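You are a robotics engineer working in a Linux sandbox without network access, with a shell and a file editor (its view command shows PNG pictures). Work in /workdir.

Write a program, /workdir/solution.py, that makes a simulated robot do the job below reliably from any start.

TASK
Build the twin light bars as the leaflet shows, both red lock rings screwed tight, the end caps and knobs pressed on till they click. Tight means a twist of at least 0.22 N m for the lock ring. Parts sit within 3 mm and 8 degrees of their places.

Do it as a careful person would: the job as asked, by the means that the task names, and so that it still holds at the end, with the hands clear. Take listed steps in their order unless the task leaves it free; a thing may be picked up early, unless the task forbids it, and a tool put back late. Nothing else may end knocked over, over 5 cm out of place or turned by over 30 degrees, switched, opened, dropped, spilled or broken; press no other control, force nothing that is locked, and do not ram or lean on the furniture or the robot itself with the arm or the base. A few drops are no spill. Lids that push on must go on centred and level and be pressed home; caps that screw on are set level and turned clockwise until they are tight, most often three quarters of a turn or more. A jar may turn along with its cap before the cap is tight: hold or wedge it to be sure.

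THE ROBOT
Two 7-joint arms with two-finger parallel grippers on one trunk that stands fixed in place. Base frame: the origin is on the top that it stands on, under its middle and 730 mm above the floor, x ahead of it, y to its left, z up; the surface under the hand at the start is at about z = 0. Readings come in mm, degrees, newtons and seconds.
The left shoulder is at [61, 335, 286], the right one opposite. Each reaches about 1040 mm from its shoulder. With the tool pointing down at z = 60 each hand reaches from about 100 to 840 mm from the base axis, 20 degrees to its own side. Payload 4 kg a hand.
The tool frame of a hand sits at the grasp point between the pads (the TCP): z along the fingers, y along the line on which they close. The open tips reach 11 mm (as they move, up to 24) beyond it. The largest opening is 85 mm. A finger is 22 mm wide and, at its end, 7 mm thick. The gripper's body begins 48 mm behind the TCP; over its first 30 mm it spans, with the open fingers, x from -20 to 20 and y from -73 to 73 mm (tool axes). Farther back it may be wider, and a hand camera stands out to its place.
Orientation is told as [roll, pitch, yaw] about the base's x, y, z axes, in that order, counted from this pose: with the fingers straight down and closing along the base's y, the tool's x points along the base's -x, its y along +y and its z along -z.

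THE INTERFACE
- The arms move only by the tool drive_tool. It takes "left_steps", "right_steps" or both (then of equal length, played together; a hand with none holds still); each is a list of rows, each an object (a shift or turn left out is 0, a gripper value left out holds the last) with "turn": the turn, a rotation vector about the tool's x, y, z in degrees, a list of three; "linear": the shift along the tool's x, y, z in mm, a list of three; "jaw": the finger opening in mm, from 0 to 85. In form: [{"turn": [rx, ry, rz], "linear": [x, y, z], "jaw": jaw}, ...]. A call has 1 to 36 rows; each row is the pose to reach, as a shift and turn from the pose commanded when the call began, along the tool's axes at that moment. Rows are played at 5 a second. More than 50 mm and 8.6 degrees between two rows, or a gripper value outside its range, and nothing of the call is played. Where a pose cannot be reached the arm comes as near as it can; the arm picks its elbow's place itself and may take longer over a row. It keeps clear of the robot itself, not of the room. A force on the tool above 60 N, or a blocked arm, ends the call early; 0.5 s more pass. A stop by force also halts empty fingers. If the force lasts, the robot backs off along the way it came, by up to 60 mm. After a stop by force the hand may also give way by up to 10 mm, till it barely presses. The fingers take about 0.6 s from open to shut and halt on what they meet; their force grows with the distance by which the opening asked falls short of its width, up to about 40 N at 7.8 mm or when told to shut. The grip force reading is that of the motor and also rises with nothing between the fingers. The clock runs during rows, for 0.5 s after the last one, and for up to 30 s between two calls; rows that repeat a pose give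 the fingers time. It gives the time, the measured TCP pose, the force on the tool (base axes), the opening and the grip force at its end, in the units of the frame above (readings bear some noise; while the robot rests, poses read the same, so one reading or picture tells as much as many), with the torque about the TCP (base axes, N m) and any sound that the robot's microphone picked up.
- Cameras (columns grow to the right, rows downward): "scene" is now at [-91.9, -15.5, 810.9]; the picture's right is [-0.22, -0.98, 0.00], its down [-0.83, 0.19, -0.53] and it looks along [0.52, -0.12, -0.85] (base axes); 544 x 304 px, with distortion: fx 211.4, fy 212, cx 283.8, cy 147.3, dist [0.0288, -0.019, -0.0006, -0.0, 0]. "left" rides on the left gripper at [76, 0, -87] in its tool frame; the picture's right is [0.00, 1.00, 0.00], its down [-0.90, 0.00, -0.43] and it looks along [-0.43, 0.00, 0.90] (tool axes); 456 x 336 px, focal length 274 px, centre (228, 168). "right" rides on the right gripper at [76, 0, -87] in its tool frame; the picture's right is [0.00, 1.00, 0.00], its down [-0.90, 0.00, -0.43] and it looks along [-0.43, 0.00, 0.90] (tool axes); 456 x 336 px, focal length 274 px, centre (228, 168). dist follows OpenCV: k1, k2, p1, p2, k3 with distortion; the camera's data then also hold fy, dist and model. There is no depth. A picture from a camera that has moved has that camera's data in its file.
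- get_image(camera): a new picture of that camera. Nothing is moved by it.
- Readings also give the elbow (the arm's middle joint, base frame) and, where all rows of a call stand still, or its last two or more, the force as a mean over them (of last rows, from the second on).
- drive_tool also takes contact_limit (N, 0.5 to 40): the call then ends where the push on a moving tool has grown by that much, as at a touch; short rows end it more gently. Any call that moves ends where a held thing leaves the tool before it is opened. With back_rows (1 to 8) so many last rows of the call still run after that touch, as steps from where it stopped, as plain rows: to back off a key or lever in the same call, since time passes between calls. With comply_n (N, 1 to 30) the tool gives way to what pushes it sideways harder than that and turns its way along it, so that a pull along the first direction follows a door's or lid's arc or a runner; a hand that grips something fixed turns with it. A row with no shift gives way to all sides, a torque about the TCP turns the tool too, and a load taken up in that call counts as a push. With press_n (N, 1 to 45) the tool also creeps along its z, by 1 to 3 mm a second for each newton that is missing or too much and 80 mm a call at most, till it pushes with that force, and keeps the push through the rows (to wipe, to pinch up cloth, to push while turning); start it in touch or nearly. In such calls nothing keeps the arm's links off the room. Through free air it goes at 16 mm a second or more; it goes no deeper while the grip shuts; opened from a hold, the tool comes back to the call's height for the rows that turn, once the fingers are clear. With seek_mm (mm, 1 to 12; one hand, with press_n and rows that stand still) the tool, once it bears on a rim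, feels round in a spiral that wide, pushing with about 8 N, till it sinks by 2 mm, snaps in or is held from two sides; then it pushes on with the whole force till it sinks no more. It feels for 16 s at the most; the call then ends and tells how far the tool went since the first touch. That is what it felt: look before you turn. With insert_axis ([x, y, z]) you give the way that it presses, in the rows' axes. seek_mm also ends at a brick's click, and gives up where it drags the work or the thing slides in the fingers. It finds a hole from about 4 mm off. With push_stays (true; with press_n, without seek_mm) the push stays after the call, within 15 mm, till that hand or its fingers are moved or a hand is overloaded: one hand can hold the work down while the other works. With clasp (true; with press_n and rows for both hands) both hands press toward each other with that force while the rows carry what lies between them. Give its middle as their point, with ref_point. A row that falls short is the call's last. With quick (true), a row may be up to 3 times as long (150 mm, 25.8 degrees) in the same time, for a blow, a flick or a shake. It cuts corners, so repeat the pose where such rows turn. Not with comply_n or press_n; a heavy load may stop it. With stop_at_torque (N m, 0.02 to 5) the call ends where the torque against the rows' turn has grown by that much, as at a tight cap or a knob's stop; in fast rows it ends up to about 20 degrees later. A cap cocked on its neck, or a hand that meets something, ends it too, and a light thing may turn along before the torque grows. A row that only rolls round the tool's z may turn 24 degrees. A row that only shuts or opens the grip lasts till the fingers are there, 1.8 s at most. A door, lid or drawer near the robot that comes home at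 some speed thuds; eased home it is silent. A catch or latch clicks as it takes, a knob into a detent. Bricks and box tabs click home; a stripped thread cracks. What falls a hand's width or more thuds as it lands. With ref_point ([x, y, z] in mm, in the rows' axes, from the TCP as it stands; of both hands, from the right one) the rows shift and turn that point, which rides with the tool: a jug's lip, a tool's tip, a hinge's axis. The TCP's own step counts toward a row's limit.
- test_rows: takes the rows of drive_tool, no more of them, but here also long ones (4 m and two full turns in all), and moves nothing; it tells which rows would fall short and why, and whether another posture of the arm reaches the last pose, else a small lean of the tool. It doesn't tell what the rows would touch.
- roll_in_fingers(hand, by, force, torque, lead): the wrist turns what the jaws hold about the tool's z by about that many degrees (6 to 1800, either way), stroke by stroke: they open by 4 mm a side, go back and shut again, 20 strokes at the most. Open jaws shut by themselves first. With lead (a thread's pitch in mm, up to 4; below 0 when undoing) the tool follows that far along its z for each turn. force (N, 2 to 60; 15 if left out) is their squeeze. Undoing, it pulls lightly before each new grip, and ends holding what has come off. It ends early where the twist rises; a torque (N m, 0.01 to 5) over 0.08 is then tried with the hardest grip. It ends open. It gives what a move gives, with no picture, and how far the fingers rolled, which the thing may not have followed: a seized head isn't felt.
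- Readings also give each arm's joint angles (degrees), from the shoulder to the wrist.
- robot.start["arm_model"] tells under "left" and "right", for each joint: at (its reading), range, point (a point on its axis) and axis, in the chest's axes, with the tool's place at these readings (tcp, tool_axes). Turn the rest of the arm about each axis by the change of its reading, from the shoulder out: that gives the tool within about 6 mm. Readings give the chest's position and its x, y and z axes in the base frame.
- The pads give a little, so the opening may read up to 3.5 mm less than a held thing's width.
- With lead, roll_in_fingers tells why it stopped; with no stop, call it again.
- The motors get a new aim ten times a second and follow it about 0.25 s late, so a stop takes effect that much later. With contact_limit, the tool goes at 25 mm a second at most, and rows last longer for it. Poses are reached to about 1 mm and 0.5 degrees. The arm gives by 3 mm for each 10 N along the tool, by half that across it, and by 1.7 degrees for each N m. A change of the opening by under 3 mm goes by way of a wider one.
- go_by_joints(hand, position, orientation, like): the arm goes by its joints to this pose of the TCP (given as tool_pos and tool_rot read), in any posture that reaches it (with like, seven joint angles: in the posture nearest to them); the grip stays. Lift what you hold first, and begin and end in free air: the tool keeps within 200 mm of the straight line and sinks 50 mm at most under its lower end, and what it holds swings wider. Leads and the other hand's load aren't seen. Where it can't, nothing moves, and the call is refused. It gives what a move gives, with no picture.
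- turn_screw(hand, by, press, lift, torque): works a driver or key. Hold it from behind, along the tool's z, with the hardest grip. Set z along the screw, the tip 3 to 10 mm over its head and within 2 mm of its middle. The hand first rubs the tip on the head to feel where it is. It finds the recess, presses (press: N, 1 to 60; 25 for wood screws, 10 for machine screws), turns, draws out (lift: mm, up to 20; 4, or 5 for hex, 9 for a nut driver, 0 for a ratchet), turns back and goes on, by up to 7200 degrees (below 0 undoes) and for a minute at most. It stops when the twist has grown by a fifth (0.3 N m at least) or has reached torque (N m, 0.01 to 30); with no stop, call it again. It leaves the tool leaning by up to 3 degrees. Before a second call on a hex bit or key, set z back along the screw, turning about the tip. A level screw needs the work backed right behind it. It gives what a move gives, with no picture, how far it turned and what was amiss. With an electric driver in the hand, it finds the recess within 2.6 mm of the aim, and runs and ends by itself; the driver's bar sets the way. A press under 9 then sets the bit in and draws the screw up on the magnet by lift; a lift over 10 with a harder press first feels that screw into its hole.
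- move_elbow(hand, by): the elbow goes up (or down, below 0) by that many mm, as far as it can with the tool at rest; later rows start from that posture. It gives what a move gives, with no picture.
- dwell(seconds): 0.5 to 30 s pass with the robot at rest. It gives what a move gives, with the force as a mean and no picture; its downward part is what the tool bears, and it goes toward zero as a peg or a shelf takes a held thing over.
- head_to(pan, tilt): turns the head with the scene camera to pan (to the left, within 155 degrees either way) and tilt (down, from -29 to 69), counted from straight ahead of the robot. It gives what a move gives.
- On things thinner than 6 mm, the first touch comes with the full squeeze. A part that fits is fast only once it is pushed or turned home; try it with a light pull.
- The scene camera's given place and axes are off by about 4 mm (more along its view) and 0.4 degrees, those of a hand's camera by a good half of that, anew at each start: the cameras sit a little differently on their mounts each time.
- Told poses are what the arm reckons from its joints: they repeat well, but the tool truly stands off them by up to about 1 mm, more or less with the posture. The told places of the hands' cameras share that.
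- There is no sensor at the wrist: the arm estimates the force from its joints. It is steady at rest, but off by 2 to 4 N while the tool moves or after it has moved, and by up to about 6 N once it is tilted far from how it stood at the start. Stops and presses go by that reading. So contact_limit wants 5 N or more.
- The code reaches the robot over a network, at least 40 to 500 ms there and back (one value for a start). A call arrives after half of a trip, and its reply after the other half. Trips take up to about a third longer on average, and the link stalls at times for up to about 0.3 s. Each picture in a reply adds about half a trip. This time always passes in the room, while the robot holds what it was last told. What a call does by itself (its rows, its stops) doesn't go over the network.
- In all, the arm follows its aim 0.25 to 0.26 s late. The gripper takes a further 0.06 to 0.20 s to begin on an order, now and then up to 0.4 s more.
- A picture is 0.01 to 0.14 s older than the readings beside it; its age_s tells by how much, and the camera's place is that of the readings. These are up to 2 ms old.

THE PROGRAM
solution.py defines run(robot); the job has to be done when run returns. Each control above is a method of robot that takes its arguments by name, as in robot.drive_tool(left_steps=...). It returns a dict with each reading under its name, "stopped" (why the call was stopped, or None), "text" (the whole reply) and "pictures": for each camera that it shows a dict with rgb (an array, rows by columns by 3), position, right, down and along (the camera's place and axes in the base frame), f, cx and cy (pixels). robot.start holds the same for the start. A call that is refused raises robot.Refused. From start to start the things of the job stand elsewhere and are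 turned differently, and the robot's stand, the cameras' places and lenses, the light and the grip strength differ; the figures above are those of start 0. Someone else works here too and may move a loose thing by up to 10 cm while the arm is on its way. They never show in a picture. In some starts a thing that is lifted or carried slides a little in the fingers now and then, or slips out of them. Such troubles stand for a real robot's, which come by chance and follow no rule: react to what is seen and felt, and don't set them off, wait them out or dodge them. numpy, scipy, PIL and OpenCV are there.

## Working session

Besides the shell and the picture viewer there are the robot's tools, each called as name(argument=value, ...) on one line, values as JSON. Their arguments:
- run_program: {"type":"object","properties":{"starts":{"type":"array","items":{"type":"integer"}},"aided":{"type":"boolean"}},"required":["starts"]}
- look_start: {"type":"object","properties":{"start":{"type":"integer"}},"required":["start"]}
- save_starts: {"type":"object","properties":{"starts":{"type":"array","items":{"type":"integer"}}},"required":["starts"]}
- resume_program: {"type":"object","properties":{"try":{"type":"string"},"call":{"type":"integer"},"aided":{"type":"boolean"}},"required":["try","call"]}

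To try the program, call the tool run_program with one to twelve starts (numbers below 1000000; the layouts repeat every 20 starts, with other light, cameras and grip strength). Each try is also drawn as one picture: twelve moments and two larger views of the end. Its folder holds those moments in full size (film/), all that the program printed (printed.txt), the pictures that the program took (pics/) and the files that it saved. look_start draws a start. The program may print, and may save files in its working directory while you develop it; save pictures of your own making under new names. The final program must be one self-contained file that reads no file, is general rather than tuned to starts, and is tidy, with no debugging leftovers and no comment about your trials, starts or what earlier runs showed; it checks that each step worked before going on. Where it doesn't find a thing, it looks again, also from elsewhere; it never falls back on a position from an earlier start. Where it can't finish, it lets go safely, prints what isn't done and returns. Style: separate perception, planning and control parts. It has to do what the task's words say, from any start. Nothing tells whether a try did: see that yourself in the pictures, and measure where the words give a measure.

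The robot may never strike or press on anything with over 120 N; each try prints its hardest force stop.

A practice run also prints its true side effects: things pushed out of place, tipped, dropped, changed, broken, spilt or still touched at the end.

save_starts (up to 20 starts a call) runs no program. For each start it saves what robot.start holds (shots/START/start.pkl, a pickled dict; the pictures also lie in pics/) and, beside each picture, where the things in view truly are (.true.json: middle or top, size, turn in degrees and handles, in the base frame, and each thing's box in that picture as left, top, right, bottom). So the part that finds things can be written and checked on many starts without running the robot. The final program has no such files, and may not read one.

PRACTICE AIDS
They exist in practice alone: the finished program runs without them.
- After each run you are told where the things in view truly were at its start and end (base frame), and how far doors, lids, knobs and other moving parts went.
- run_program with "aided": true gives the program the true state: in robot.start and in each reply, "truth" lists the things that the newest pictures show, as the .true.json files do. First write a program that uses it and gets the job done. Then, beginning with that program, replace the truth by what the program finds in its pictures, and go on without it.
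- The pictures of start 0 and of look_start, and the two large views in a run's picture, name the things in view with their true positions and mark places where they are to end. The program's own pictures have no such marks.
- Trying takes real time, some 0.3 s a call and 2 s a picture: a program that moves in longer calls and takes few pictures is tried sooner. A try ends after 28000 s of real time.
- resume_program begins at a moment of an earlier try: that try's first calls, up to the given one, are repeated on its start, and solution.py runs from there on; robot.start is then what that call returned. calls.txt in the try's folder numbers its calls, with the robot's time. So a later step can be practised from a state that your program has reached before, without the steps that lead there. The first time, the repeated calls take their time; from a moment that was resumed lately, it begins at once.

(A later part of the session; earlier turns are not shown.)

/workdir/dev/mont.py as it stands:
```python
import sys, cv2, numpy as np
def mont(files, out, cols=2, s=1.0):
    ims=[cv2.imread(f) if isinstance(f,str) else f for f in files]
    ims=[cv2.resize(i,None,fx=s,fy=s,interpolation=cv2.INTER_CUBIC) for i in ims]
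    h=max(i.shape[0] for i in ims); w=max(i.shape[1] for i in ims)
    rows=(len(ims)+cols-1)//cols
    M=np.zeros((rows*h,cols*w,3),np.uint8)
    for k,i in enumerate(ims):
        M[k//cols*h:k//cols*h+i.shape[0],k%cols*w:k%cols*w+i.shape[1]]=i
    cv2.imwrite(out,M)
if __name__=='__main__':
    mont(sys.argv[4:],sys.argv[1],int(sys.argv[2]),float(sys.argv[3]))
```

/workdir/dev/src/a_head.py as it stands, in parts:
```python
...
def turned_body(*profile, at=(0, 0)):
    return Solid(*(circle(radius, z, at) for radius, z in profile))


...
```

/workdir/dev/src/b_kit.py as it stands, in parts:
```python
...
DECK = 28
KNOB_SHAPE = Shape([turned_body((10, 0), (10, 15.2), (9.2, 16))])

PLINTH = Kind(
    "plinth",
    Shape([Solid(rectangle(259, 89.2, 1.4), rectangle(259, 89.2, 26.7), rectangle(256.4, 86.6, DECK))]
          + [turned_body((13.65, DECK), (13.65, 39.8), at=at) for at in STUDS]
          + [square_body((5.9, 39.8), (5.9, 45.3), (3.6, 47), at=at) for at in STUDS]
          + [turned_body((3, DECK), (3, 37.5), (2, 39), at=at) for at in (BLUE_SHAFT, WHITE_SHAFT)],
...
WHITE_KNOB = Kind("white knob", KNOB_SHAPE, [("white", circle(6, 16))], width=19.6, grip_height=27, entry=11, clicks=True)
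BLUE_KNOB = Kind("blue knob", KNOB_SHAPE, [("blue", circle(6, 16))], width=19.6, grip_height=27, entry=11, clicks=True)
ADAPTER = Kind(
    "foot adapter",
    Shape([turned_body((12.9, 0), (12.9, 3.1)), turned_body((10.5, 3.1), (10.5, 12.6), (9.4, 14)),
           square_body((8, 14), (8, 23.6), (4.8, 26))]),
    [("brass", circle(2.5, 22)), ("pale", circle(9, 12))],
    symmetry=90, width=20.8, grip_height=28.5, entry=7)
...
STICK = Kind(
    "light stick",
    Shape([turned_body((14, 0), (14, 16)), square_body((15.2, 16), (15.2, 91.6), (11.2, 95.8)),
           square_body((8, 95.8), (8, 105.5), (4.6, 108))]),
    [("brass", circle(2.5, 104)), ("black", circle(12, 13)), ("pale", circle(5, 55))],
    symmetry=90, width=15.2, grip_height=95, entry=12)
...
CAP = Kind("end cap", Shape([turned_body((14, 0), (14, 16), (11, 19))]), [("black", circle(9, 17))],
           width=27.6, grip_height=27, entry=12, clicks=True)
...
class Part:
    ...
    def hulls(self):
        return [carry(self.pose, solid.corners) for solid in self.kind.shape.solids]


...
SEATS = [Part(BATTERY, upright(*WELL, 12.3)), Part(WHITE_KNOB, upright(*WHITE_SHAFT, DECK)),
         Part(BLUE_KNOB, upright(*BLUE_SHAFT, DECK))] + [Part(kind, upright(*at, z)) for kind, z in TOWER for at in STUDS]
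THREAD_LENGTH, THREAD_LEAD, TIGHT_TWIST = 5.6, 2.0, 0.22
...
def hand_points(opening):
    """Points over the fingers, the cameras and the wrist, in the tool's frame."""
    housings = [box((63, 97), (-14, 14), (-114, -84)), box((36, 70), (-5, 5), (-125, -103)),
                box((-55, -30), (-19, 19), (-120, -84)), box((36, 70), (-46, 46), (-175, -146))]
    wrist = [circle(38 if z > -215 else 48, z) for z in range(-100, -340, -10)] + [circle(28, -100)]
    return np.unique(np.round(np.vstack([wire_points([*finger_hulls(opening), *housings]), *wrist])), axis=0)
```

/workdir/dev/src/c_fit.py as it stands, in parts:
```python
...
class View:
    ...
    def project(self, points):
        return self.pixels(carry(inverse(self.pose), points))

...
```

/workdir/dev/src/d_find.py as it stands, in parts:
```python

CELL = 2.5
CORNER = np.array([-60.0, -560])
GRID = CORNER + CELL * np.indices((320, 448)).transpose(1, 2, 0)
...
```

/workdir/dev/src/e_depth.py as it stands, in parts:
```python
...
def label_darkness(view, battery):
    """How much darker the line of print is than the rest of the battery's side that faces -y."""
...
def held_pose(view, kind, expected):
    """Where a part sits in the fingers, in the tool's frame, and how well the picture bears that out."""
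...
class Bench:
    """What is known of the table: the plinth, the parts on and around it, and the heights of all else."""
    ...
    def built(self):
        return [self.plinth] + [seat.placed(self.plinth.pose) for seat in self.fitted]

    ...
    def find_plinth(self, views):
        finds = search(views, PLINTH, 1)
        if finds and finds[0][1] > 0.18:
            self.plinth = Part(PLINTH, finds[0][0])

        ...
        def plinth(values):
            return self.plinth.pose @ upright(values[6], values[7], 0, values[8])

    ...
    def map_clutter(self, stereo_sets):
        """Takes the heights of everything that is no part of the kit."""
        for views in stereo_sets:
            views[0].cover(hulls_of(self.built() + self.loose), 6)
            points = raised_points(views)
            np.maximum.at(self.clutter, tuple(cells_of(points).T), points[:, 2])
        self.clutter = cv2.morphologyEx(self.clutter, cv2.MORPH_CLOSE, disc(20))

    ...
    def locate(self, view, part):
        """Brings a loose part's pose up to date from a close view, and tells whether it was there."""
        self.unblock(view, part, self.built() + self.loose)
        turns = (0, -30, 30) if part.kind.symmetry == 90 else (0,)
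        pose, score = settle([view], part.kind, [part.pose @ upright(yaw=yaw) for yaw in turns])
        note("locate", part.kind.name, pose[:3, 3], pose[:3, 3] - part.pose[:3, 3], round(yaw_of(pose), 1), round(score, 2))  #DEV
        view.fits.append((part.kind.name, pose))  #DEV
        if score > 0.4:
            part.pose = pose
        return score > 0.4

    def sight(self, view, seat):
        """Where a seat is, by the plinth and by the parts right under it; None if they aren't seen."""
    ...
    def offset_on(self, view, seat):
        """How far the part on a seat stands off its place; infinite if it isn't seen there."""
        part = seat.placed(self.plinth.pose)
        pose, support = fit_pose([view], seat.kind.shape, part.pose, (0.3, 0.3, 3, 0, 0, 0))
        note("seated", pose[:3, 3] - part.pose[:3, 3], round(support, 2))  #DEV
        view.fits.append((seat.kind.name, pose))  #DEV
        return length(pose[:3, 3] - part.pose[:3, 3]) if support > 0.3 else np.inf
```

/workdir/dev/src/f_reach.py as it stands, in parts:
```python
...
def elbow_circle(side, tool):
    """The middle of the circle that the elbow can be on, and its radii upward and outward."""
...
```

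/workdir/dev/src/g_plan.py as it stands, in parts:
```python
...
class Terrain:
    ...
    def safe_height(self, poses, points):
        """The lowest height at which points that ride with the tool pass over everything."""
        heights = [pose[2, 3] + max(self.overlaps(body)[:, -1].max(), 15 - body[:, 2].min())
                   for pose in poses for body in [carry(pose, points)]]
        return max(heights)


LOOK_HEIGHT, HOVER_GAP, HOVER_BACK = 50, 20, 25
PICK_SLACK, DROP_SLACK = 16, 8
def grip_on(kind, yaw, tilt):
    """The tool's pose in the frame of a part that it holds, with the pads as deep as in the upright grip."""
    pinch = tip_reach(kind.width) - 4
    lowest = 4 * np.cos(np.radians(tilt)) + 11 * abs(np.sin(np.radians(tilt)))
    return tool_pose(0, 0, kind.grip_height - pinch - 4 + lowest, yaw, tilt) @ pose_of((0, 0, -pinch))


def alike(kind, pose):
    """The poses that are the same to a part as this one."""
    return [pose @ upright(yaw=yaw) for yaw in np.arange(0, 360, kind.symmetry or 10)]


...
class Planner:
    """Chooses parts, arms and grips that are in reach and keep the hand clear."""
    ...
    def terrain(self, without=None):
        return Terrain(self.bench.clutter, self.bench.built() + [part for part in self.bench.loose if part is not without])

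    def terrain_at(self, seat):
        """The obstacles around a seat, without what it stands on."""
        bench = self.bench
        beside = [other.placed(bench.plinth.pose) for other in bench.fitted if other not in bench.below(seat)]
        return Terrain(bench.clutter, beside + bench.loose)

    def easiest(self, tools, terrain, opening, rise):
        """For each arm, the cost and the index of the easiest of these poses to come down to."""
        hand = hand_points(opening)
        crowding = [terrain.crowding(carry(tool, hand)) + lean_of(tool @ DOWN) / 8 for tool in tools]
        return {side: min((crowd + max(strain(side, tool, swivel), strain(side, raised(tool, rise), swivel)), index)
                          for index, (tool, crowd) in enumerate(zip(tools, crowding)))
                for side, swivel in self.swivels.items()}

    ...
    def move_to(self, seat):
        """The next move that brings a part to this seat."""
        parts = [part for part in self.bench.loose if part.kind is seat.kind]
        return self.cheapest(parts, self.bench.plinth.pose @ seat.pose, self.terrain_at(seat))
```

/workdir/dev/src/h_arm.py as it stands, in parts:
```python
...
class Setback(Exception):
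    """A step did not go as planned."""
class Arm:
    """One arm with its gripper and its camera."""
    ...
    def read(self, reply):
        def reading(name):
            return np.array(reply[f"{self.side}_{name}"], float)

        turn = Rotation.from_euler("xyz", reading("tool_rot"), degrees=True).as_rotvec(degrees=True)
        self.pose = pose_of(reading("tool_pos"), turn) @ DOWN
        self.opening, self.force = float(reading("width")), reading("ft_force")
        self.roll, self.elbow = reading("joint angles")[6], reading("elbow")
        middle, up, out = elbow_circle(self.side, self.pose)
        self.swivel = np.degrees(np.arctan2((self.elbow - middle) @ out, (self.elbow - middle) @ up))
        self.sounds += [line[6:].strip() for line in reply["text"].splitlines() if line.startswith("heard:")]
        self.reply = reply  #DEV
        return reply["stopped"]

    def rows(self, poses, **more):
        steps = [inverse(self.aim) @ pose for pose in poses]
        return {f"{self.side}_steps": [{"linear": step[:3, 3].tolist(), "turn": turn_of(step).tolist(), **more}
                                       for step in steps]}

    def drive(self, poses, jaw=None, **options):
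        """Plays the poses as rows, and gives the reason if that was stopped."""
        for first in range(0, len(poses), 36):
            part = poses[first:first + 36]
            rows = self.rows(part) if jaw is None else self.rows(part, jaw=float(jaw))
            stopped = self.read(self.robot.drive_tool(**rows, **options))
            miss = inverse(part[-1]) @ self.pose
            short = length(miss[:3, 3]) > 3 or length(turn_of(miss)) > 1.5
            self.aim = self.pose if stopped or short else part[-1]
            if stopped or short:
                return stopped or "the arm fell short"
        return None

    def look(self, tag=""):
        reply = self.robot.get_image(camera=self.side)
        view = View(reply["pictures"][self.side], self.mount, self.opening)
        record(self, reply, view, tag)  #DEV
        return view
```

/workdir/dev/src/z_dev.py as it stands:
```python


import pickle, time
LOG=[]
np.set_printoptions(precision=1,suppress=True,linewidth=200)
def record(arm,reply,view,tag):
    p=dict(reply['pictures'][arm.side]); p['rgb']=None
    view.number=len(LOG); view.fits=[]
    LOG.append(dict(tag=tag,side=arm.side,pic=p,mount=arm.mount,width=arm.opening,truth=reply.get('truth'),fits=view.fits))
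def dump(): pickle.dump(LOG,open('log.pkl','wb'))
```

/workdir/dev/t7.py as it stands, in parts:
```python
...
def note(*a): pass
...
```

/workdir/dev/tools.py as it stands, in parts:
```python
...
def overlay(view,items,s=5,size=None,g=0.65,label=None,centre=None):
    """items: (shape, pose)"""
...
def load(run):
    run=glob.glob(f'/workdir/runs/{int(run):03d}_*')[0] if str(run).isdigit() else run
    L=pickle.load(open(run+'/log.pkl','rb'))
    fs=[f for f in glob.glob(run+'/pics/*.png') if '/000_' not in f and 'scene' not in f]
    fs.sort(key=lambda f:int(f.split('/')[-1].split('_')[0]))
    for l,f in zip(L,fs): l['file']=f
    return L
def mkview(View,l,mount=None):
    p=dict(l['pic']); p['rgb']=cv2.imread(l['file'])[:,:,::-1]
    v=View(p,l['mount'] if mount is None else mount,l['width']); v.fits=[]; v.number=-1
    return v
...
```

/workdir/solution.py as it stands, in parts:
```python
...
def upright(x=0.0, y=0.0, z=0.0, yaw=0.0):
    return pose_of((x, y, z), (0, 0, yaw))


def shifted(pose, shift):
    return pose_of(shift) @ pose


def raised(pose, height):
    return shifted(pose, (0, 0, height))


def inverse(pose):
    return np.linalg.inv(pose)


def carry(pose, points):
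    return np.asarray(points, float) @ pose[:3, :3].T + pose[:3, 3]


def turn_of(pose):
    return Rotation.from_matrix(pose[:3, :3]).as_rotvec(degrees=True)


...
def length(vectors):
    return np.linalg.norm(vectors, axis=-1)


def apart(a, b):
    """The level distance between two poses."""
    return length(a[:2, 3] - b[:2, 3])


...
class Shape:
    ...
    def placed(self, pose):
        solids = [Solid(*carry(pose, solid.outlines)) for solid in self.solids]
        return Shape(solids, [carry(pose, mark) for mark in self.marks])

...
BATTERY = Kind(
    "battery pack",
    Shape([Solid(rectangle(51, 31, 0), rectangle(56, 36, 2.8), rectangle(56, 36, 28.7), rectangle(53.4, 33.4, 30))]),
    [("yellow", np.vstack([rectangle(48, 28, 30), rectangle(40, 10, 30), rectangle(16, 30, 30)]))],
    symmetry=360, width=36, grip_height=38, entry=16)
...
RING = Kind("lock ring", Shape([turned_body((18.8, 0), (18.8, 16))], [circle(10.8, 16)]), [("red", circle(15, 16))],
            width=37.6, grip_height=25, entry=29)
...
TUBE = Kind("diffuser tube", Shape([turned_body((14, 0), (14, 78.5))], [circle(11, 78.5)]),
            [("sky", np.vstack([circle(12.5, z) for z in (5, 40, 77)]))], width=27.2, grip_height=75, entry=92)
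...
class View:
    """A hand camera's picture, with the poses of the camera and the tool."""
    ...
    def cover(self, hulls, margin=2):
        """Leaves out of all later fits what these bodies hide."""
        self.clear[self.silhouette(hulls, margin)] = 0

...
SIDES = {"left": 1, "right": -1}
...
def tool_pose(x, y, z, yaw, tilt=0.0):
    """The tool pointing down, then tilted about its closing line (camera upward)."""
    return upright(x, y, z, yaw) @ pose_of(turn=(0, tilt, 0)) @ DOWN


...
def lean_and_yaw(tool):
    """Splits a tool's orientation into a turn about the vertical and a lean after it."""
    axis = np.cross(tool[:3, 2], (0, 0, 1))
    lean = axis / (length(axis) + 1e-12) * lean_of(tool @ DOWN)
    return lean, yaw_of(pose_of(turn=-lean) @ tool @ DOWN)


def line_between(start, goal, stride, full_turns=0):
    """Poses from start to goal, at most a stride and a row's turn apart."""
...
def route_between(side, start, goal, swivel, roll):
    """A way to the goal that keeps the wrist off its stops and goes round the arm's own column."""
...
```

```bash
cd /workdir/dev; python3 - <<'E'
s=open('src/h_arm.py').read()
s=s[:s.index("    def look(")]+'''    def move(self, poses, jaw=None, **options):
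        """Plays the poses and comes to rest; any stop is a setback."""
        stopped = self.drive(poses + poses[-1:], jaw, **options)
        if stopped:
            raise Setback(stopped)

    def slide(self, goal, stride=15, **options):
        """Goes straight to a pose, after making sure that the arm can."""
        if "fall short" in self.robot.test_rows(**self.rows([goal]))["text"]:
            raise Setback("a pose is out of reach")
        self.move(line_between(self.aim, goal, stride), **options)

    def travel(self, goal, terrain, jaw=None, load=None):
        """Goes up, over all obstacles and down to the goal, with the part that it holds."""
        bodies = [hand_points(round(opening)) for opening in (self.opening, jaw or self.opening)]
        points = np.vstack(bodies + ([carry(load.pose, load.kind.shape.points)] if load else []))
        route = route_between(self.side, self.aim, goal, self.swivel, self.roll)
        height = terrain.safe_height([self.aim] + route, points)
        route = [raised(pose, max(height - pose[2, 3], 0)) for pose in [self.aim] + route]
        self.move(line_between(self.aim, route[0], 25) + route + line_between(route[-1], goal, 20), jaw)

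    def push(self, goal, stride, force):
        """Goes toward a pose till something pushes back, and tells whether it did."""
        return self.drive(line_between(self.aim, goal, stride), contact_limit=force) is not None

    def set_jaw(self, opening):
        self.drive([self.aim], opening)

    def look(self, tag=""):
        """Takes a picture; it also tells the tool's pose more finely than the readings do."""
        reply = self.robot.get_image(camera=self.side)
        view = View(reply["pictures"][self.side], self.mount, self.opening)
        self.aim = view.tool
        record(self, reply, view, tag)  #DEV
        return view
'''
s=s.replace('''startswith("heard:")]
''','''startswith("heard:")]
        if "heard:" in reply["text"] or reply["stopped"]: note("reply", reply["stopped"], self.sounds, self.force)  #DEV
''')
open('src/h_arm.py','w').write(s)
s=open('src/z_dev.py').read()
s+='''def note(*a): print('   ',len(LOG)-1,*[('%.1f'%x if isinstance(x,float) and abs(x)>1 and x!=round(x,2) else ' '.join(map(str,x)) if isinstance(x,tuple) else x) for x in a])
'''
open('src/z_dev.py','w').write(s)
E
cat > src/i_build.py <<'E'


# Tool poses (x, y, z, yaw, tilt) of the left arm; the right arm's are their mirror images.
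LOOKOUTS = ((430, 250, 310, 0, 0), (420, 120, 380, 0, -25), (320, 110, 310, 0, 0), (380, 190, 310, 80, 0),
            (260, 250, 310, 110, 0), (250, 90, 310, 165, 0))
PARKED = (340, 470, 330, 40, 0)
STEREO_STEPS = ((0, 0), (-45, 0), (0, 45))


def own_side(arm, x, y, z, yaw, tilt):
    return tool_pose(x, SIDES[arm.side] * y, z, SIDES[arm.side] * yaw, tilt)


class Builder:
    """Does the job step by step, with one arm at a time."""

    def __init__(self, robot):
        self.robot = robot
        self.arms = {side: Arm(robot, side) for side in SIDES}
        self.bench = Bench()

    def planner(self):
        return Planner(self.bench, {side: arm.swivel for side, arm in self.arms.items()})

    def go(self, arm, goal, **options):
        arm.travel(goal, self.planner().terrain(), **options)

    def park(self, arm):
        if apart(arm.aim, own_side(arm, *PARKED)) > 10:
            self.go(arm, own_side(arm, *PARKED))

    def use(self, side):
        """Gives this arm, with the other one out of its way."""
        for other in SIDES.keys() - {side}:
            self.park(self.arms[other])
        return self.arms[side]

    # ---- Looking around

    def look_around(self, arm, steps=((0, 0),)):
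        """Pictures of the arm's half of the table: for each lookout, one at each step from it."""
        def picture(x, y, *rest):
            self.go(arm, own_side(arm, x, y, *rest), jaw=85)
            return arm.look("survey")

        return [[picture(x + dx, y + dy, *rest) for dx, dy in steps] for x, y, *rest in LOOKOUTS]

    def calibrate(self, arm):
        """Finds the camera's true place on the hand by looking at the plinth from several sides."""
        x, y = self.bench.plinth.pose[:2, 3]
        views = []
        for yaw, z in ((240, 170), (180, 140), (90, 160), (20, 190)):
            self.go(arm, tool_pose(x - 20, y, z, SIDES[arm.side] * yaw))
            views.append(arm.look("calib"))
        mount = self.bench.calibrate(views)
        if mount is None:
            raise Setback("the plinth is not seen clearly")
        arm.mount = mount

    def get_bearings(self):
        """Finds the plinth, the cameras' places, the parts and the obstacles."""
        sets = {side: self.look_around(self.use(side), STEREO_STEPS) for side in SIDES}
        stereo_sets = sets["left"] + sets["right"]
        self.bench.find_plinth([views[1] for views in stereo_sets])
        if self.bench.plinth is None:
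            raise Setback("the plinth is not found")
        for side in reversed(SIDES):
            self.calibrate(self.use(side))
            for view in sum(sets[side], []):
                view.pose = view.tool @ self.arms[side].mount
        self.bench.take_stock([views[0] for views in stereo_sets])
        self.bench.map_clutter(stereo_sets)

    def take_stock(self, round_number):
        """Finds the loose parts anew, from other places each round."""
        step = 30 * np.cos(2.4 * round_number), 30 * np.sin(2.4 * round_number)
        self.bench.take_stock([views[0] for side in SIDES for views in self.look_around(self.use(side), [step])])

    # ---- Picking up

    def read_label(self, battery):
        """Turns the battery's frame so that its print faces -y, toward the knobs as the leaflet has it."""
        side, lookout, pose = self.planner().label_lookout(battery)
        arm = self.use(side)
        self.go(arm, lookout, jaw=85)
        view = arm.look("label")
        battery.pose = pose
        if not self.bench.locate(view, battery):
            raise Setback("the battery pack is not where it was")
        if label_darkness(view, battery.pose) < 0.05:
            battery.pose = battery.pose @ upright(yaw=180)

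    def approach(self, seat):
        """Brings an open hand over a part for this seat, and gives the move as a close look bears it out."""
        if seat.kind is BATTERY:
            self.read_label(next(part for part in self.bench.loose if part.kind is BATTERY))
        for _ in range(4):
            move = self.planner().move_to(seat)
            if move.part is None:
                raise Setback(f"no {seat.kind.name} is in reach")
            note("plan", move.side, round(move.cost, 1), move.part.pose[:3, 3], lean_and_yaw(move.grasp), lean_and_yaw(move.release))  #DEV
            arm, planned = self.use(move.side), move.part.pose
            self.go(arm, raised(move.grasp, LOOK_HEIGHT), jaw=seat.kind.width + PICK_SLACK)
            if not self.bench.locate(arm.look("above"), move.part):
                raise Setback(f"the {seat.kind.name} is not where it was")
            change = move.part.pose @ inverse(planned)
            if apart(move.part.pose, planned) < 5 and length(turn_of(change)) < 5:
                move.grasp = change @ move.grasp
                return arm, move
        raise Setback(f"the {seat.kind.name} is not seen clearly")

    def pick(self, arm, move):
        """Takes up the part, and gives it with its pose in the tool's frame."""
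        kind = move.part.kind
        arm.slide(move.grasp, 8)
        view = arm.look("at")
        if not self.bench.locate(view, move.part):
            raise Setback(f"the {kind.name} is not where it was")
        offset = (inverse(view.tool) @ move.part.pose - move.held)[:3, 3]
        arm.set_jaw(0)
        note("grip", offset, arm.opening, arm.swivel, arm.roll)  #DEV
        if abs(arm.opening - kind.width) > 2:
            raise Setback(f"the {kind.name} is not properly in the fingers")
        self.bench.loose.remove(move.part)
        return Part(kind, shifted(move.held, offset * (1, 0, 1)))

    def watch_load(self, arm, load, tag):
        """Takes a picture, brings the load's pose up to date by it, and leaves the load out of it."""
        view = arm.look(tag)
        load.pose, support = held_pose(view, load.kind, load.pose)
        view.fits.append((load.kind.name, view.tool @ load.pose))  #DEV
        if arm.opening < load.kind.width - 4 or support < 0.3:
            raise Setback(f"the {load.kind.name} slipped out of the fingers")
        view.cover(load.placed(view.tool).hulls())
        return view

    # ---- Fitting

    def line_up(self, arm, load, seat, release):
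        """Brings the load just over its seat, and gives the tool's pose with the load seated."""
        def seated(place):
            tools = [pose @ inverse(load.pose) for pose in alike(seat.kind, place)]
            return min(tools, key=lambda tool: length(turn_of(inverse(release) @ tool)))

        goal = seated(self.bench.plinth.pose @ seat.pose)
        hover = shifted(raised(goal, seat.kind.entry + HOVER_GAP), goal[:3, 0] * (-HOVER_BACK, -HOVER_BACK, 0))
        self.go(arm, hover, load=load)
        place = self.bench.sight(self.watch_load(arm, load, "hover"), seat)
        if place is None:
            raise Setback(f"the seat of the {seat.kind.name} is not seen")
        arm.slide(raised(seated(place), seat.kind.entry + HOVER_GAP - 4))
        arm.slide(raised(seated(place), seat.kind.entry + 5), 4)
        self.watch_load(arm, load, "over")
        note("over", (arm.aim - seated(place))[:2, 3])  #DEV
        return seated(place)

    def push_home(self, arm, kind, goal):
        """Lowers the load onto its seat, and tells whether it arrived."""
        arm.sounds.clear()
        landing = raised(goal, THREAD_LENGTH if kind is RING else 0)
        for force in (8, 14) if kind.clicks else (8,):
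            touched = arm.push(raised(landing, -8), 2.8 if kind is TUBE else 1.5, force)
            gap = arm.pose[2, 3] - landing[2, 3]
            note("push", touched, round(gap, 1), arm.force, arm.sounds)  #DEV
            if touched and abs(gap) < 2 and (not kind.clicks or "snap" in arm.sounds):
                return True
        return False

    def insert(self, arm, load, seat, release):
        for _ in range(4):
            goal = self.line_up(arm, load, seat, release)
            if self.push_home(arm, seat.kind, goal):
                arm.set_jaw(seat.kind.width + DROP_SLACK)
                arm.slide(raised(arm.aim, LOOK_HEIGHT))
                return
        raise Setback(f"the {seat.kind.name} does not go onto its seat")

    def tighten(self, arm, seat):
        """Screws the lock ring down till it takes well over the twist asked for."""
        goal = self.planner().upright_grasp(arm.side, seat)
        self.go(arm, raised(goal, 25), jaw=RING.width + DROP_SLACK)
        arm.look("ring")
        arm.slide(raised(goal, THREAD_LENGTH - 1), 6)
        for _ in range(4):
            reply = self.robot.roll_in_fingers(hand=arm.side, by=1500, force=25, torque=1.6 * TIGHT_TWIST, lead=THREAD_LEAD)
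            stopped = arm.read(reply)
            note("roll", reply["fingers rolled"], stopped, arm.pose[:3, 3] - goal[:3, 3])  #DEV
            if stopped:
                break
        arm.look("tight")
        arm.slide(raised(arm.aim, LOOK_HEIGHT))

    def fit(self, seat):
        print(seat.kind.name, self.arms["left"].reply["clock"], self.arms["right"].reply["clock"])  #DEV
        if not any(part.kind is seat.kind for part in self.bench.loose):
            raise Setback(f"no {seat.kind.name} is found")
        arm, move = self.approach(seat)
        self.insert(arm, self.pick(arm, move), seat, move.release)
        if seat.kind is RING:
            self.tighten(arm, seat)
        self.bench.fitted.append(seat)
        view = arm.look("left")
        self.bench.offset_on(view, seat)

    def build(self):
        self.get_bearings()
        for seat in SEATS:
            for attempt in range(3):
                try:
                    self.fit(seat)
                    break
                except Setback as setback:
                    print("SETBACK", setback)
                    if "where it was" not in str(setback) and "slipped" not in str(setback):
                        return
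                    self.take_stock(attempt)
            else:
                return
        for arm in self.arms.values():
            self.park(arm)


def run(robot):
    try:
        Builder(robot).build()
    finally:
        dump()
E
python3 - <<'E'
s=open('/workdir/dev/src/g_plan.py').read()
s+='''
    def label_lookout(self, battery):
        """An arm and a tool pose that see one long side of the battery, with a frame in which that side faces -y."""
        frames = [battery.pose @ upright(yaw=yaw) for yaw in (0, 180)]
        options = [(frame @ tool_pose(0, -25, 95, yaw, tilt), frame) for frame, yaw, tilt in product(frames, (90, 60, 120), (0, -20))]
        choices = self.easiest([tool for tool, _ in options], self.terrain(), 85, LOOK_HEIGHT)
        side = min(choices, key=choices.get)
        return side, *options[choices[side][1]]

    def upright_grasp(self, side, seat):
        """The easiest grasp from straight above on a part that is on its seat."""
        tools = [pose @ grip_on(seat.kind, 0, 0) for pose in alike(seat.kind, self.bench.plinth.pose @ seat.pose)]
        return tools[self.easiest(tools, self.terrain_at(seat), seat.kind.width + DROP_SLACK, LOOK_HEIGHT)[side][1]]
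'''
open('/workdir/dev/src/g_plan.py','w').write(s)
s=open('/workdir/dev/src/e_depth.py').read()
s=s.replace("return [self.plinth] + [seat.placed(self.plinth.pose) for seat in self.fitted]","return [self.plinth] + [seat.placed(self.plinth.pose) for seat in self.fitted] if self.plinth else []")
open('/workdir/dev/src/e_depth.py','w').write(s)
E
cat > mk.sh <<'E'
#!/bin/bash
cd /workdir/dev; cat src/*.py > ../solution.py; python3 -c "import sys; sys.path.insert(0,'/workdir'); import solution" && wc -l ../solution.py
E
chmod +x mk.sh; ./mk.sh
```

```text
1209 ../solution.py
```

run_program(starts=[3,9], aided=true)

```text
start 3: the program ran to its end; ended at 201 s after 97 calls; force stops 0; side effects: none; picture: runs/012_start3/film.png
truly, at the start (base frame, mm): light bar plinth middle [348.0, -97.0, 24.0], turned -91.0 degrees; foot adapter middle [231.0, 152.0, 13.0], turned 164.0 degrees; light stick middle [484.0, -156.0, 54.0], turned -31.0 degrees; diffuser tube middle [429.0, 64.0, 39.0], turned -8.0 degrees; light stick middle [144.0, -9.0, 54.0], turned -48.0 degrees; diffuser tube middle [486.0, -18.0, 39.0], turned -176.0 degrees; foot adapter middle [441.0, -278.0, 13.0], turned 61.0 degrees; light stick middle [435.0, -143.0, 54.0], turned -1.0 degrees; diffuser tube middle [257.0, -167.0, 39.0], turned 71.0 degrees; light stick middle [403.0, -419.0, 54.0], turned 60.0 degrees; diffuser tube middle [204.0, -249.0, 39.0], turned -165.0 degrees; battery pack middle [99.0, 84.0, 15.0], turned 99.0 degrees; lock ring middle [220.0, 81.0, 8.0], turned -133.0 degrees; end cap middle [211.0, -52.0, 10.0], turned 112.0 degrees; blue knob middle [484.0, -218.0, 8.0], turned -174.0 degrees; lock ring middle [275.0, -333.0, 8.0], turned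 -40.0 degrees
truly, at the end (base frame, mm): light bar plinth middle [348.0, -97.0, 24.0], turned -91.0 degrees; foot adapter middle [231.0, 152.0, 13.0], turned 164.0 degrees; light stick middle [484.0, -156.0, 54.0], turned -31.0 degrees; diffuser tube middle [429.0, 64.0, 39.0], turned -8.0 degrees; light stick middle [144.0, -9.0, 54.0], turned -48.0 degrees; diffuser tube middle [486.0, -18.0, 39.0], turned -176.0 degrees; foot adapter middle [441.0, -278.0, 13.0], turned 61.0 degrees; light stick middle [435.0, -143.0, 54.0], turned -1.0 degrees; diffuser tube middle [257.0, -167.0, 39.0], turned 71.0 degrees; light stick middle [403.0, -419.0, 54.0], turned 60.0 degrees; diffuser tube middle [204.0, -249.0, 39.0], turned -165.0 degrees; battery pack middle [99.0, 84.0, 15.0], turned 99.0 degrees; lock ring middle [220.0, 81.0, 8.0], turned -133.0 degrees; end cap middle [211.0, -52.0, 10.0], turned 112.0 degrees; blue knob middle [484.0, -218.0, 8.0], turned -174.0 degrees; lock ring middle [275.0, -333.0, 8.0], turned -40.0 degrees
    39 mount [ 1.6  1.  -5.5  0.2  0.2  0.1 -3.4 -1.2  0. ] 0.7393342729587031
    43 mount [ 1.2 -1.9 -3.8  0.2 -0.2 -0.1 -0.1 -0.  -0.4] 0.7798170164038509
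    43 found light stick [143.7  -8.9   0. ] 0.53
    43 found light stick [ 404.1 -421.1    0. ] 0.51
    43 found light stick [ 434.9 -144.3    0. ] 0.5
    43 found light stick [ 483.6 -157.     0. ] 0.49
    43 found diffuser tube [429.   62.7   0. ] 0.68
    43 found diffuser tube [485.7 -19.1   0. ] 0.63
    43 found diffuser tube [ 204.7 -250.4    0. ] 0.62
    43 found diffuser tube [ 257.3 -167.8    0. ] 0.59
    43 found battery pack [99.2 84.1  0. ] 0.76
    43 found lock ring [220.4  80.1   0. ] 0.67
    43 found lock ring [ 276.6 -333.9    0. ] 0.62
    43 found foot adapter [231.1 151.5   0. ] 0.56
    43 found foot adapter [ 441.2 -278.6    0. ] 0.48
    43 found end cap [210.8 -52.5   0. ] 0.82
    43 found end cap [ 435.4 -339.     0. ] 0.69
    43 found blue knob [ 484.8 -219.1    0. ] 0.69
    43 found white knob [ 265.4 -106.2    0. ] 0.71
battery pack 166.4 148.1
    44 locate battery pack [99.4 84.1  0. ] [ 0.2 -0.   0. ] 99.8 0.78
    44 label [ 0  1  2  2  3  4  4  5  5  6  6  7  7  8  8  7  6  5  3  0 -2 -4 -5 -5 -4 -1  2  5  8 10 11 12 14 18]
    44 plan right 6.7 [99.4 84.1  0. ] [-9.9 -1.7  0. ] -80.24636278762142 [10.  -0.2  0. ] 88.70870053436313
SETBACK the arm fell short

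start 9: the program ran to its end; ended at 379 s after 209 calls; force stops 0; side effects: none; picture: runs/012_start9/film.png
truly, at the start (base frame, mm): light bar plinth middle [295.0, 40.0, 24.0], turned -90.0 degrees; foot adapter middle [237.0, 210.0, 13.0], turned 37.0 degrees; light stick middle [423.0, 91.0, 54.0], turned -27.0 degrees; diffuser tube middle [160.0, 20.0, 39.0], turned 154.0 degrees; light stick middle [201.0, 157.0, 54.0], turned -57.0 degrees; diffuser tube middle [225.0, 335.0, 39.0], turned 58.0 degrees; foot adapter middle [131.0, -121.0, 13.0], turned -174.0 degrees; light stick middle [416.0, 10.0, 54.0], turned -17.0 degrees; diffuser tube middle [378.0, -231.0, 39.0], turned 40.0 degrees; light stick middle [372.0, 61.0, 54.0], turned 178.0 degrees; diffuser tube middle [432.0, -291.0, 39.0], turned -32.0 degrees; battery pack middle [292.0, -177.0, 15.0], turned 46.0 degrees; lock ring middle [295.0, 249.0, 8.0], turned -91.0 degrees; end cap middle [409.0, 158.0, 10.0], turned -79.0 degrees; blue knob middle [183.0, 73.0, 8.0], turned 81.0 degrees; lock ring middle [179.0, -295.0, 8.0], turned 7.0 degrees
truly, at the end (base frame, mm): light bar plinth middle [295.0, 40.0, 24.0], turned -90.0 degrees; foot adapter middle [237.0, 210.0, 13.0], turned 37.0 degrees; light stick middle [423.0, 91.0, 54.0], turned -27.0 degrees; diffuser tube middle [160.0, 20.0, 39.0], turned 154.0 degrees; light stick middle [201.0, 157.0, 54.0], turned -57.0 degrees; diffuser tube middle [225.0, 335.0, 39.0], turned 58.0 degrees; foot adapter middle [131.0, -121.0, 13.0], turned -174.0 degrees; light stick middle [416.0, 10.0, 54.0], turned -17.0 degrees; diffuser tube middle [378.0, -231.0, 39.0], turned 40.0 degrees; light stick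 middle [372.0, 61.0, 54.0], turned 178.0 degrees; diffuser tube middle [432.0, -291.0, 39.0], turned -32.0 degrees; battery pack middle [312.0, 40.0, 27.0], turned -90.0 degrees; lock ring middle [295.0, 249.0, 8.0], turned -91.0 degrees; end cap middle [409.0, 158.0, 10.0], turned -79.0 degrees; blue knob middle [183.0, 73.0, 8.0], turned 81.0 degrees; lock ring middle [179.0, -295.0, 8.0], turned 7.0 degrees
 [236.4 210.3   0. ] 0.68
    63 found foot adapter [ 130.8 -120.2    0. ] 0.62
    63 found end cap [408.2 157.6   0. ] 0.85
    63 found end cap [122.7  92.2   0. ] 0.84
    63 found blue knob [183.1  73.6   0. ] 0.9
    63 found white knob [369.6 227.7   0. ] 0.73
white knob 225.6 249.2
    63 plan left 2.6 [369.6 227.7   0. ] [ 0. -0.  0.] 159.86590952712436 [ 0. -0.  0.] 179.81330963016347
    64 locate white knob [370.2 228.2   0. ] [0.7 0.5 0. ] 11.3 0.48
    65 locate white knob [370.  227.7   0. ] [-0.3 -0.6  0. ] 16.0 0.24
SETBACK the white knob is not where it was
    77 found light stick [371.3  61.    0. ] 0.6
    77 found light stick [422.7  90.6   0. ] 0.59
    77 found light stick [415.5  10.2   0. ] 0.58
    77 found light stick [200.7 157.2   0. ] 0.55
    77 found diffuser tube [ 431.5 -291.2    0. ] 0.83
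    77 found diffuser tube [ 377.8 -231.1    0. ] 0.82
    77 found diffuser tube [224.6 335.1   0. ] 0.73
    77 found diffuser tube [159.5  20.    0. ] 0.72
    77 found lock ring [ 178.8 -294.7    0. ] 0.89
    77 found lock ring [294.5 248.6   0. ] 0.74
    77 found foot adapter [236.3 210.1   0. ] 0.7
    77 found foot adapter [ 131.1 -120.3    0. ] 0.64
    77 found end cap [123.   92.2   0. ] 0.88
    77 found end cap [408.3 157.7   0. ] 0.88
    77 found blue knob [182.9  73.6   0. ] 0.82
    77 found white knob [369.8 227.8   0. ] 0.67
white knob 295.8 313.9
    77 plan left 2.5 [369.8 227.8   0. ] [ 0. -0.  0.] 103.39326512220066 [ 0. -0.  0.] 19.813309630163463
    78 locate white knob [370.1 228.2   0. ] [0.3 0.4 0. ] 2.9 0.55
    79 locate white knob [370.1 228.2   0. ] [ 0. -0.  0.] 2.4 0.38
SETBACK the white knob is not where it was
    91 found light stick [371.4  61.    0. ] 0.61
    91 found light stick [415.5  10.1   0. ] 0.58
    91 found light stick [200.7 157.2   0. ] 0.57
    91 found light stick [422.8  90.8   0. ] 0.54
    91 found diffuser tube [ 377.7 -231.2    0. ] 0.82
    91 found diffuser tube [ 431.5 -291.2    0. ] 0.81
    91 found diffuser tube [224.5 334.8   0. ] 0.74
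    91 found diffuser tube [159.6  20.    0. ] 0.7
    91 found lock ring [ 178.6 -294.6    0. ] 0.9
    91 found lock ring [294.5 248.4   0. ] 0.77
    91 found foot adapter [ 130.8 -120.2    0. ] 0.67
    91 found foot adapter [236.7 210.1   0. ] 0.67
    91 found end cap [408.3 157.5   0. ] 0.9
    91 found end cap [122.6  91.9   0. ] 0.81
    91 found blue knob [183.1  73.6   0. ] 0.85
    91 found white knob [369.9 227.8   0. ] 0.73
```

```bash
cd /workdir/dev; python3 - <<'E'
s=open('src/z_dev.py').read()
s=s.replace("for x in a])\n","for x in a],file=NOTES,flush=True)\n").replace("LOG=[]","LOG=[]\nimport io\nNOTES=io.StringIO()").replace("def dump(): ","def dump(): open('notes.txt','w').write(NOTES.getvalue()); ")
open('src/z_dev.py','w').write(s)
s=open('src/i_build.py').read()
s=s.replace('print(seat.kind.name, self','note("STEP", seat.kind.name, self').replace('print("SETBACK", setback)','print("SETBACK", setback); note("SETBACK", setback)')
open('src/i_build.py','w').write(s)
s=open('src/h_arm.py').read()
s=s.replace('''            if stopped or short:
''','''            if short and not stopped: note("short", part[-1][:3, 3], lean_and_yaw(part[-1]), miss[:3, 3], turn_of(miss), self.swivel, self.reply[self.side + "_joint angles"], self.reply["text"][:200])  #DEV
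            if stopped or short:
''')
open('src/h_arm.py','w').write(s)
E
cat > pv.py <<'E'
"""pv.py RUN [-c size] idx... : pictures with their fits"""
from tools import *
for f in ['a_head','b_kit','c_fit']: exec(open(f'/workdir/dev/src/{f}.py').read())
K={k.name:k for k in (PLINTH,BATTERY,WHITE_KNOB,BLUE_KNOB,ADAPTER,RING,STICK,TUBE,CAP)}
a=sys.argv[1:]; L=load(glob.glob('/workdir/runs/'+a.pop(0))[0]); size=None
if a[0]=='-c': size=(int(a[1]),)*2; a=a[2:]
ims=[]
for i in a:
    l=L[int(i)]; v=mkview(View,l); items=[(K[n].shape,p) for n,p in l['fits']]
    c=v.project(carry(items[0][1],items[0][0].corners.mean(0))) if items else (228,200)
    ims.append(overlay(v,items,max(1,400//size[0]) if size else 1,size,label=f"{i} {l['tag']}",centre=c))
mont(ims,'/tmp/a.png',min(4 if size else 3,len(ims)))
E
tail -3 ../runs/012_start3/calls.txt | cut -c1-400; sed -n 20,45p ../runs/012_start9/printed.txt; python3 pv.py 012_start9 -c 100 64 65 78 79; wc -l src/*
```

```text
95 196.3 s drive_tool
96 196.7 s get_image
97 200.5 s drive_tool
battery pack 141.6 124.5
    44 locate battery pack [ 292.3 -176.3    0. ] [0.  0.4 0. ] 46.1 0.84
    44 label [  0   1   2   3   4   5   5   6   6   6   6   6   6   7   8   9  10  10   7   0  -9 -15 -17 -16 -13  -9  -4   3   9  12  12  11   9   7]
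    44 plan right 8.1 [ 292.3 -176.3    0. ] [-14.4  13.9   0. ] -133.91750869795638 [20. -0.  0.] 89.94748365361076
    45 locate battery pack [ 292.4 -176.8    0. ] [ 0.2 -0.5  0. ] 45.7 0.96
    46 locate battery pack [ 292.8 -176.5    0. ] [0.4 0.3 0. ] 45.7 0.91
    46 grip [ 0.7  0.5 -0.5] 36.1 -52.6 63.9
    47 held [ 0.   0.  -0.2] [ 0.  -0.1  0. ] 0.9 [-0.2  0.  -0.1] [ 0.  -0.7  0. ] 0.95
    47 plinth [0.9 0.2] -90.19 0.9
    48 held [-0.   0.  -0.1] [-0.  -0.1 -0. ] 0.94 [-0.2  0.   0. ] [-0.  -0.6 -0. ] 0.98
    48 over [0.3 0.3]
    48 reply stopped in row 17 (right hand): the force on the tool changed by as much as was asked; the commanded pose now lies on the row's line, as far along as the tool got [] [ 0.3 -1.4  4.6]
    48 push True 1.1 [ 0.3 -1.4  4.6] []
    49 seated [0.1 0.1 0.4] 0.74
white knob 156.3 186.3
    49 plan left 2.6 [369.8 227.6   0. ] [ 0. -0.  0.] 158.13879732330074 [ 0. -0.  0.] 179.81330963016347
    50 locate white knob [370.5 228.3   0. ] [0.6 0.7 0. ] -1.0 0.48
    51 locate white knob [370.2 228.2   0. ] [-0.2 -0.   0. ] -2.2 0.34
SETBACK the white knob is not where it was
    63 found light stick [200.5 157.2   0. ] 0.58
    63 found light stick [415.5  10.    0. ] 0.54
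    63 found light stick [371.1  60.8   0. ] 0.54
    63 found light stick [422.7  90.5   0. ] 0.53
    63 found diffuser tube [ 431.5 -291.3    0. ] 0.84
    63 found diffuser tube [ 377.7 -231.2    0. ] 0.83
    63 found diffuser tube [159.4  20.    0. ] 0.73
  173 src/a_head.py
  101 src/b_kit.py
  162 src/c_fit.py
   65 src/d_find.py
  181 src/e_depth.py
   73 src/f_reach.py
  127 src/g_plan.py
   90 src/h_arm.py
  227 src/i_build.py
   13 src/z_dev.py
 1212 total
```

View /tmp/a.png

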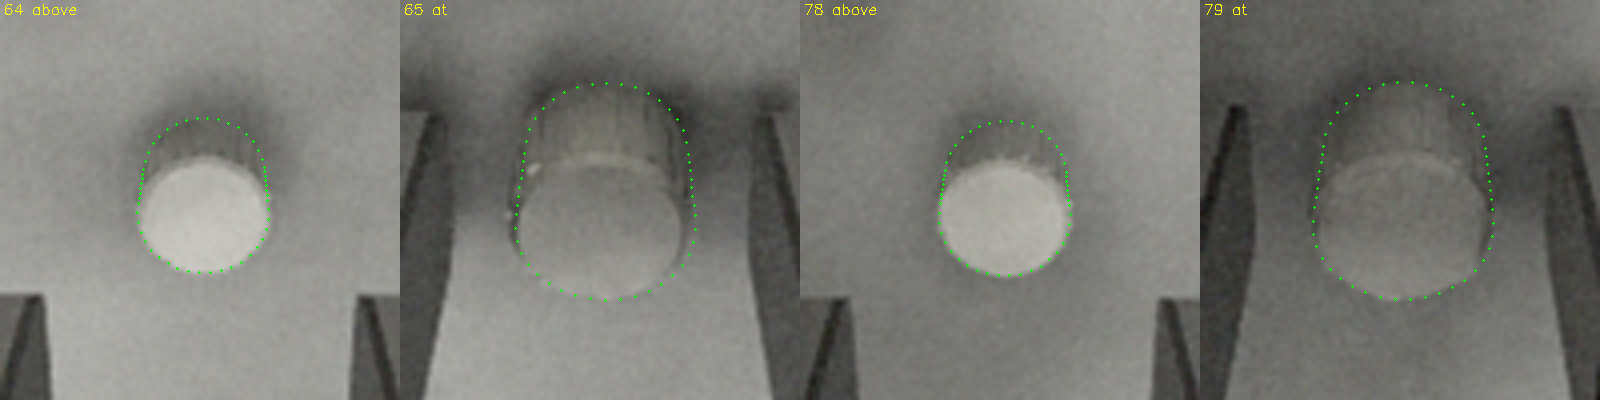

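```bash
cd /workdir/dev; python3 - <<'E'
def sub(f,a,b):
    s=open('src/'+f).read(); assert a in s,(f,a); open('src/'+f,'w').write(s.replace(a,b))
sub('b_kit.py',"turned_body((10, 0), (10, 15.2), (9.2, 16))","turned_body((9.9, 0), (9.7, 15.8))")
sub('e_depth.py','''and tells whether it was there."""''','''and gives the score of what it saw."""''')
sub('e_depth.py','''        if score > 0.4:
            part.pose = pose
        return score > 0.4''','''        if score > SURE:
            part.pose = pose
        return score''')
sub('d_find.py',"CELL = 2.5\n","SURE, ABSENT = 0.4, 0.12  # scores of a thing that is plainly seen, and of one that is not there\nCELL = 2.5\n")
sub('i_build.py',"if not self.bench.locate(view, battery):","if self.bench.locate(view, battery) < SURE:")
sub('i_build.py','if not self.bench.locate(arm.look("above"), move.part):','if self.bench.locate(arm.look("above"), move.part) < SURE:')
sub('i_build.py',"if not self.bench.locate(view, move.part):","if self.bench.locate(view, move.part) < ABSENT:")
sub('h_arm.py','''        bodies = [hand''','''        self.raise_elbow()
        bodies = [hand''')
sub('h_arm.py','''    def travel(''','''    def raise_elbow(self):
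        """Brings an elbow that has swung aside back up, clear of the room and of the head."""
        middle, up, _ = elbow_circle(self.side, self.pose)
        if not -15 < self.swivel < 40:
            before = self.swivel, self.roll  #DEV
            self.read(self.robot.move_elbow(hand=self.side, by=float((middle + up - self.elbow)[2] + 5)))
            note("elbow", *before, self.swivel, self.roll, self.pose[:3, 3] - self.aim[:3, 3])  #DEV

    def travel(''')
E
cat > ed.py <<'E'
def sub(f,a,b):
    f='/workdir/dev/src/'+f; s=open(f).read(); assert s.count(a)==1,(f,a,s.count(a)); open(f,'w').write(s.replace(a,b))
E
./mk.sh
```

```text
1222 ../solution.py
```

run_program(starts=[3,9], aided=true)

```text
start 3: the program ran to its end; ended at 221 s after 108 calls; force stops 0; side effects: none; picture: runs/013_start3/film.png
truly, at the start (base frame, mm): light bar plinth middle [348.0, -97.0, 24.0], turned -91.0 degrees; foot adapter middle [231.0, 152.0, 13.0], turned 164.0 degrees; light stick middle [484.0, -156.0, 54.0], turned -31.0 degrees; diffuser tube middle [429.0, 64.0, 39.0], turned -8.0 degrees; light stick middle [144.0, -9.0, 54.0], turned -48.0 degrees; diffuser tube middle [486.0, -18.0, 39.0], turned -176.0 degrees; foot adapter middle [441.0, -278.0, 13.0], turned 61.0 degrees; light stick middle [435.0, -143.0, 54.0], turned -1.0 degrees; diffuser tube middle [257.0, -167.0, 39.0], turned 71.0 degrees; light stick middle [403.0, -419.0, 54.0], turned 60.0 degrees; diffuser tube middle [204.0, -249.0, 39.0], turned -165.0 degrees; battery pack middle [99.0, 84.0, 15.0], turned 99.0 degrees; lock ring middle [220.0, 81.0, 8.0], turned -133.0 degrees; end cap middle [211.0, -52.0, 10.0], turned 112.0 degrees; blue knob middle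 [484.0, -218.0, 8.0], turned -174.0 degrees; lock ring middle [275.0, -333.0, 8.0], turned -40.0 degrees
truly, at the end (base frame, mm): light bar plinth middle [348.0, -97.0, 24.0], turned -91.0 degrees; foot adapter middle [231.0, 152.0, 13.0], turned 164.0 degrees; light stick middle [484.0, -156.0, 54.0], turned -31.0 degrees; diffuser tube middle [429.0, 64.0, 39.0], turned -8.0 degrees; light stick middle [144.0, -9.0, 54.0], turned -48.0 degrees; diffuser tube middle [486.0, -18.0, 39.0], turned -176.0 degrees; foot adapter middle [441.0, -278.0, 13.0], turned 61.0 degrees; light stick middle [435.0, -143.0, 54.0], turned -1.0 degrees; diffuser tube middle [257.0, -167.0, 39.0], turned 71.0 degrees; light stick middle [403.0, -419.0, 54.0], turned 60.0 degrees; diffuser tube middle [204.0, -249.0, 39.0], turned -165.0 degrees; battery pack middle [99.0, 84.0, 15.0], turned 99.0 degrees; lock ring middle [220.0, 81.0, 8.0], turned -133.0 degrees; end cap middle [211.0, -52.0, 10.0], turned 112.0 degrees; blue knob middle [484.0, -218.0, 8.0], turned -174.0 degrees; lock ring middle [275.0, -333.0, 8.0], turned -40.0 degrees
SETBACK the arm fell short

start 9: the program crashed; ended at 137 s after 93 calls; force stops 0; side effects: none; picture: runs/013_start9/film.png
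truly, at the start (base frame, mm): light bar plinth middle [295.0, 40.0, 24.0], turned -90.0 degrees; foot adapter middle [237.0, 210.0, 13.0], turned 37.0 degrees; light stick middle [423.0, 91.0, 54.0], turned -27.0 degrees; diffuser tube middle [160.0, 20.0, 39.0], turned 154.0 degrees; light stick middle [201.0, 157.0, 54.0], turned -57.0 degrees; diffuser tube middle [225.0, 335.0, 39.0], turned 58.0 degrees; foot adapter middle [131.0, -121.0, 13.0], turned -174.0 degrees; light stick middle [416.0, 10.0, 54.0], turned -17.0 degrees; diffuser tube middle [378.0, -231.0, 39.0], turned 40.0 degrees; light stick middle [372.0, 61.0, 54.0], turned 178.0 degrees; diffuser tube middle [432.0, -291.0, 39.0], turned -32.0 degrees; battery pack middle [292.0, -177.0, 15.0], turned 46.0 degrees; lock ring middle [295.0, 249.0, 8.0], turned -91.0 degrees; end cap middle [409.0, 158.0, 10.0], turned -79.0 degrees; blue knob middle [183.0, 73.0, 8.0], turned 81.0 degrees; lock ring middle [179.0, -295.0, 8.0], turned 7.0 degrees
truly, at the end (base frame, mm): light bar plinth middle [295.0, 40.0, 24.0], turned -90.0 degrees; foot adapter middle [237.0, 210.0, 13.0], turned 37.0 degrees; light stick middle [423.0, 91.0, 54.0], turned -27.0 degrees; diffuser tube middle [160.0, 20.0, 39.0], turned 154.0 degrees; light stick middle [201.0, 157.0, 54.0], turned -57.0 degrees; diffuser tube middle [225.0, 335.0, 39.0], turned 58.0 degrees; foot adapter middle [131.0, -121.0, 13.0], turned -174.0 degrees; light stick middle [416.0, 10.0, 54.0], turned -17.0 degrees; diffuser tube middle [378.0, -231.0, 39.0], turned 40.0 degrees; light stick middle [372.0, 61.0, 54.0], turned 178.0 degrees; diffuser tube middle [432.0, -291.0, 39.0], turned -32.0 degrees; battery pack middle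 [292.0, -177.0, 15.0], turned 46.0 degrees; lock ring middle [295.0, 249.0, 8.0], turned -91.0 degrees; end cap middle [409.0, 158.0, 10.0], turned -79.0 degrees; blue knob middle [183.0, 73.0, 8.0], turned 81.0 degrees; lock ring middle [179.0, -295.0, 8.0], turned 7.0 degrees
Traceback (most recent call last):
  File "solution.py", line 1207, in run
    Builder(robot).build()
    ~~~~~~~~~~~~~~~~~~~~^^
  File "solution.py", line 1188, in build
    self.get_bearings()
    ~~~~~~~~~~~~~~~~~^^
  File "solution.py", line 1050, in get_bearings
    self.calibrate(self.use(side))
                   ~~~~~~~~^^^^^^
  File "solution.py", line 1017, in use
    self.park(self.arms[other])
    ~~~~~~~~~^^^^^^^^^^^^^^^^^^
  File "solution.py", line 1012, in park
    self.go(arm, own_side(arm, *PARKED))
    ~~~~~~~^^^^^^^^^^^^^^^^^^^^^^^^^^^^^
  File "solution.py", line 1008, in go
    arm.travel(goal, self.planner().terrain(), **options)
    ~~~~~~~~~~^^^^^^^^^^^^^^^^^^^^^^^^^^^^^^^^^^^^^^^^^^^
  File "solution.py", line 967, in travel
    self.move(line_between(self.aim, route[0], 25) + route + line_between(route[-1], goal, 20), jaw)
    ~~~~~~~~~^^^^^^^^^^^^^^^^^^^^^^^^^^^^^^^^^^^^^^^^^^^^^^^^^^^^^^^^^^^^^^^^^^^^^^^^^^^^^^^^^^^^^^^
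  File "solution.py", line 943, in move
    raise Setback(stopped)
<run_path>.Setback: the arm fell short
```

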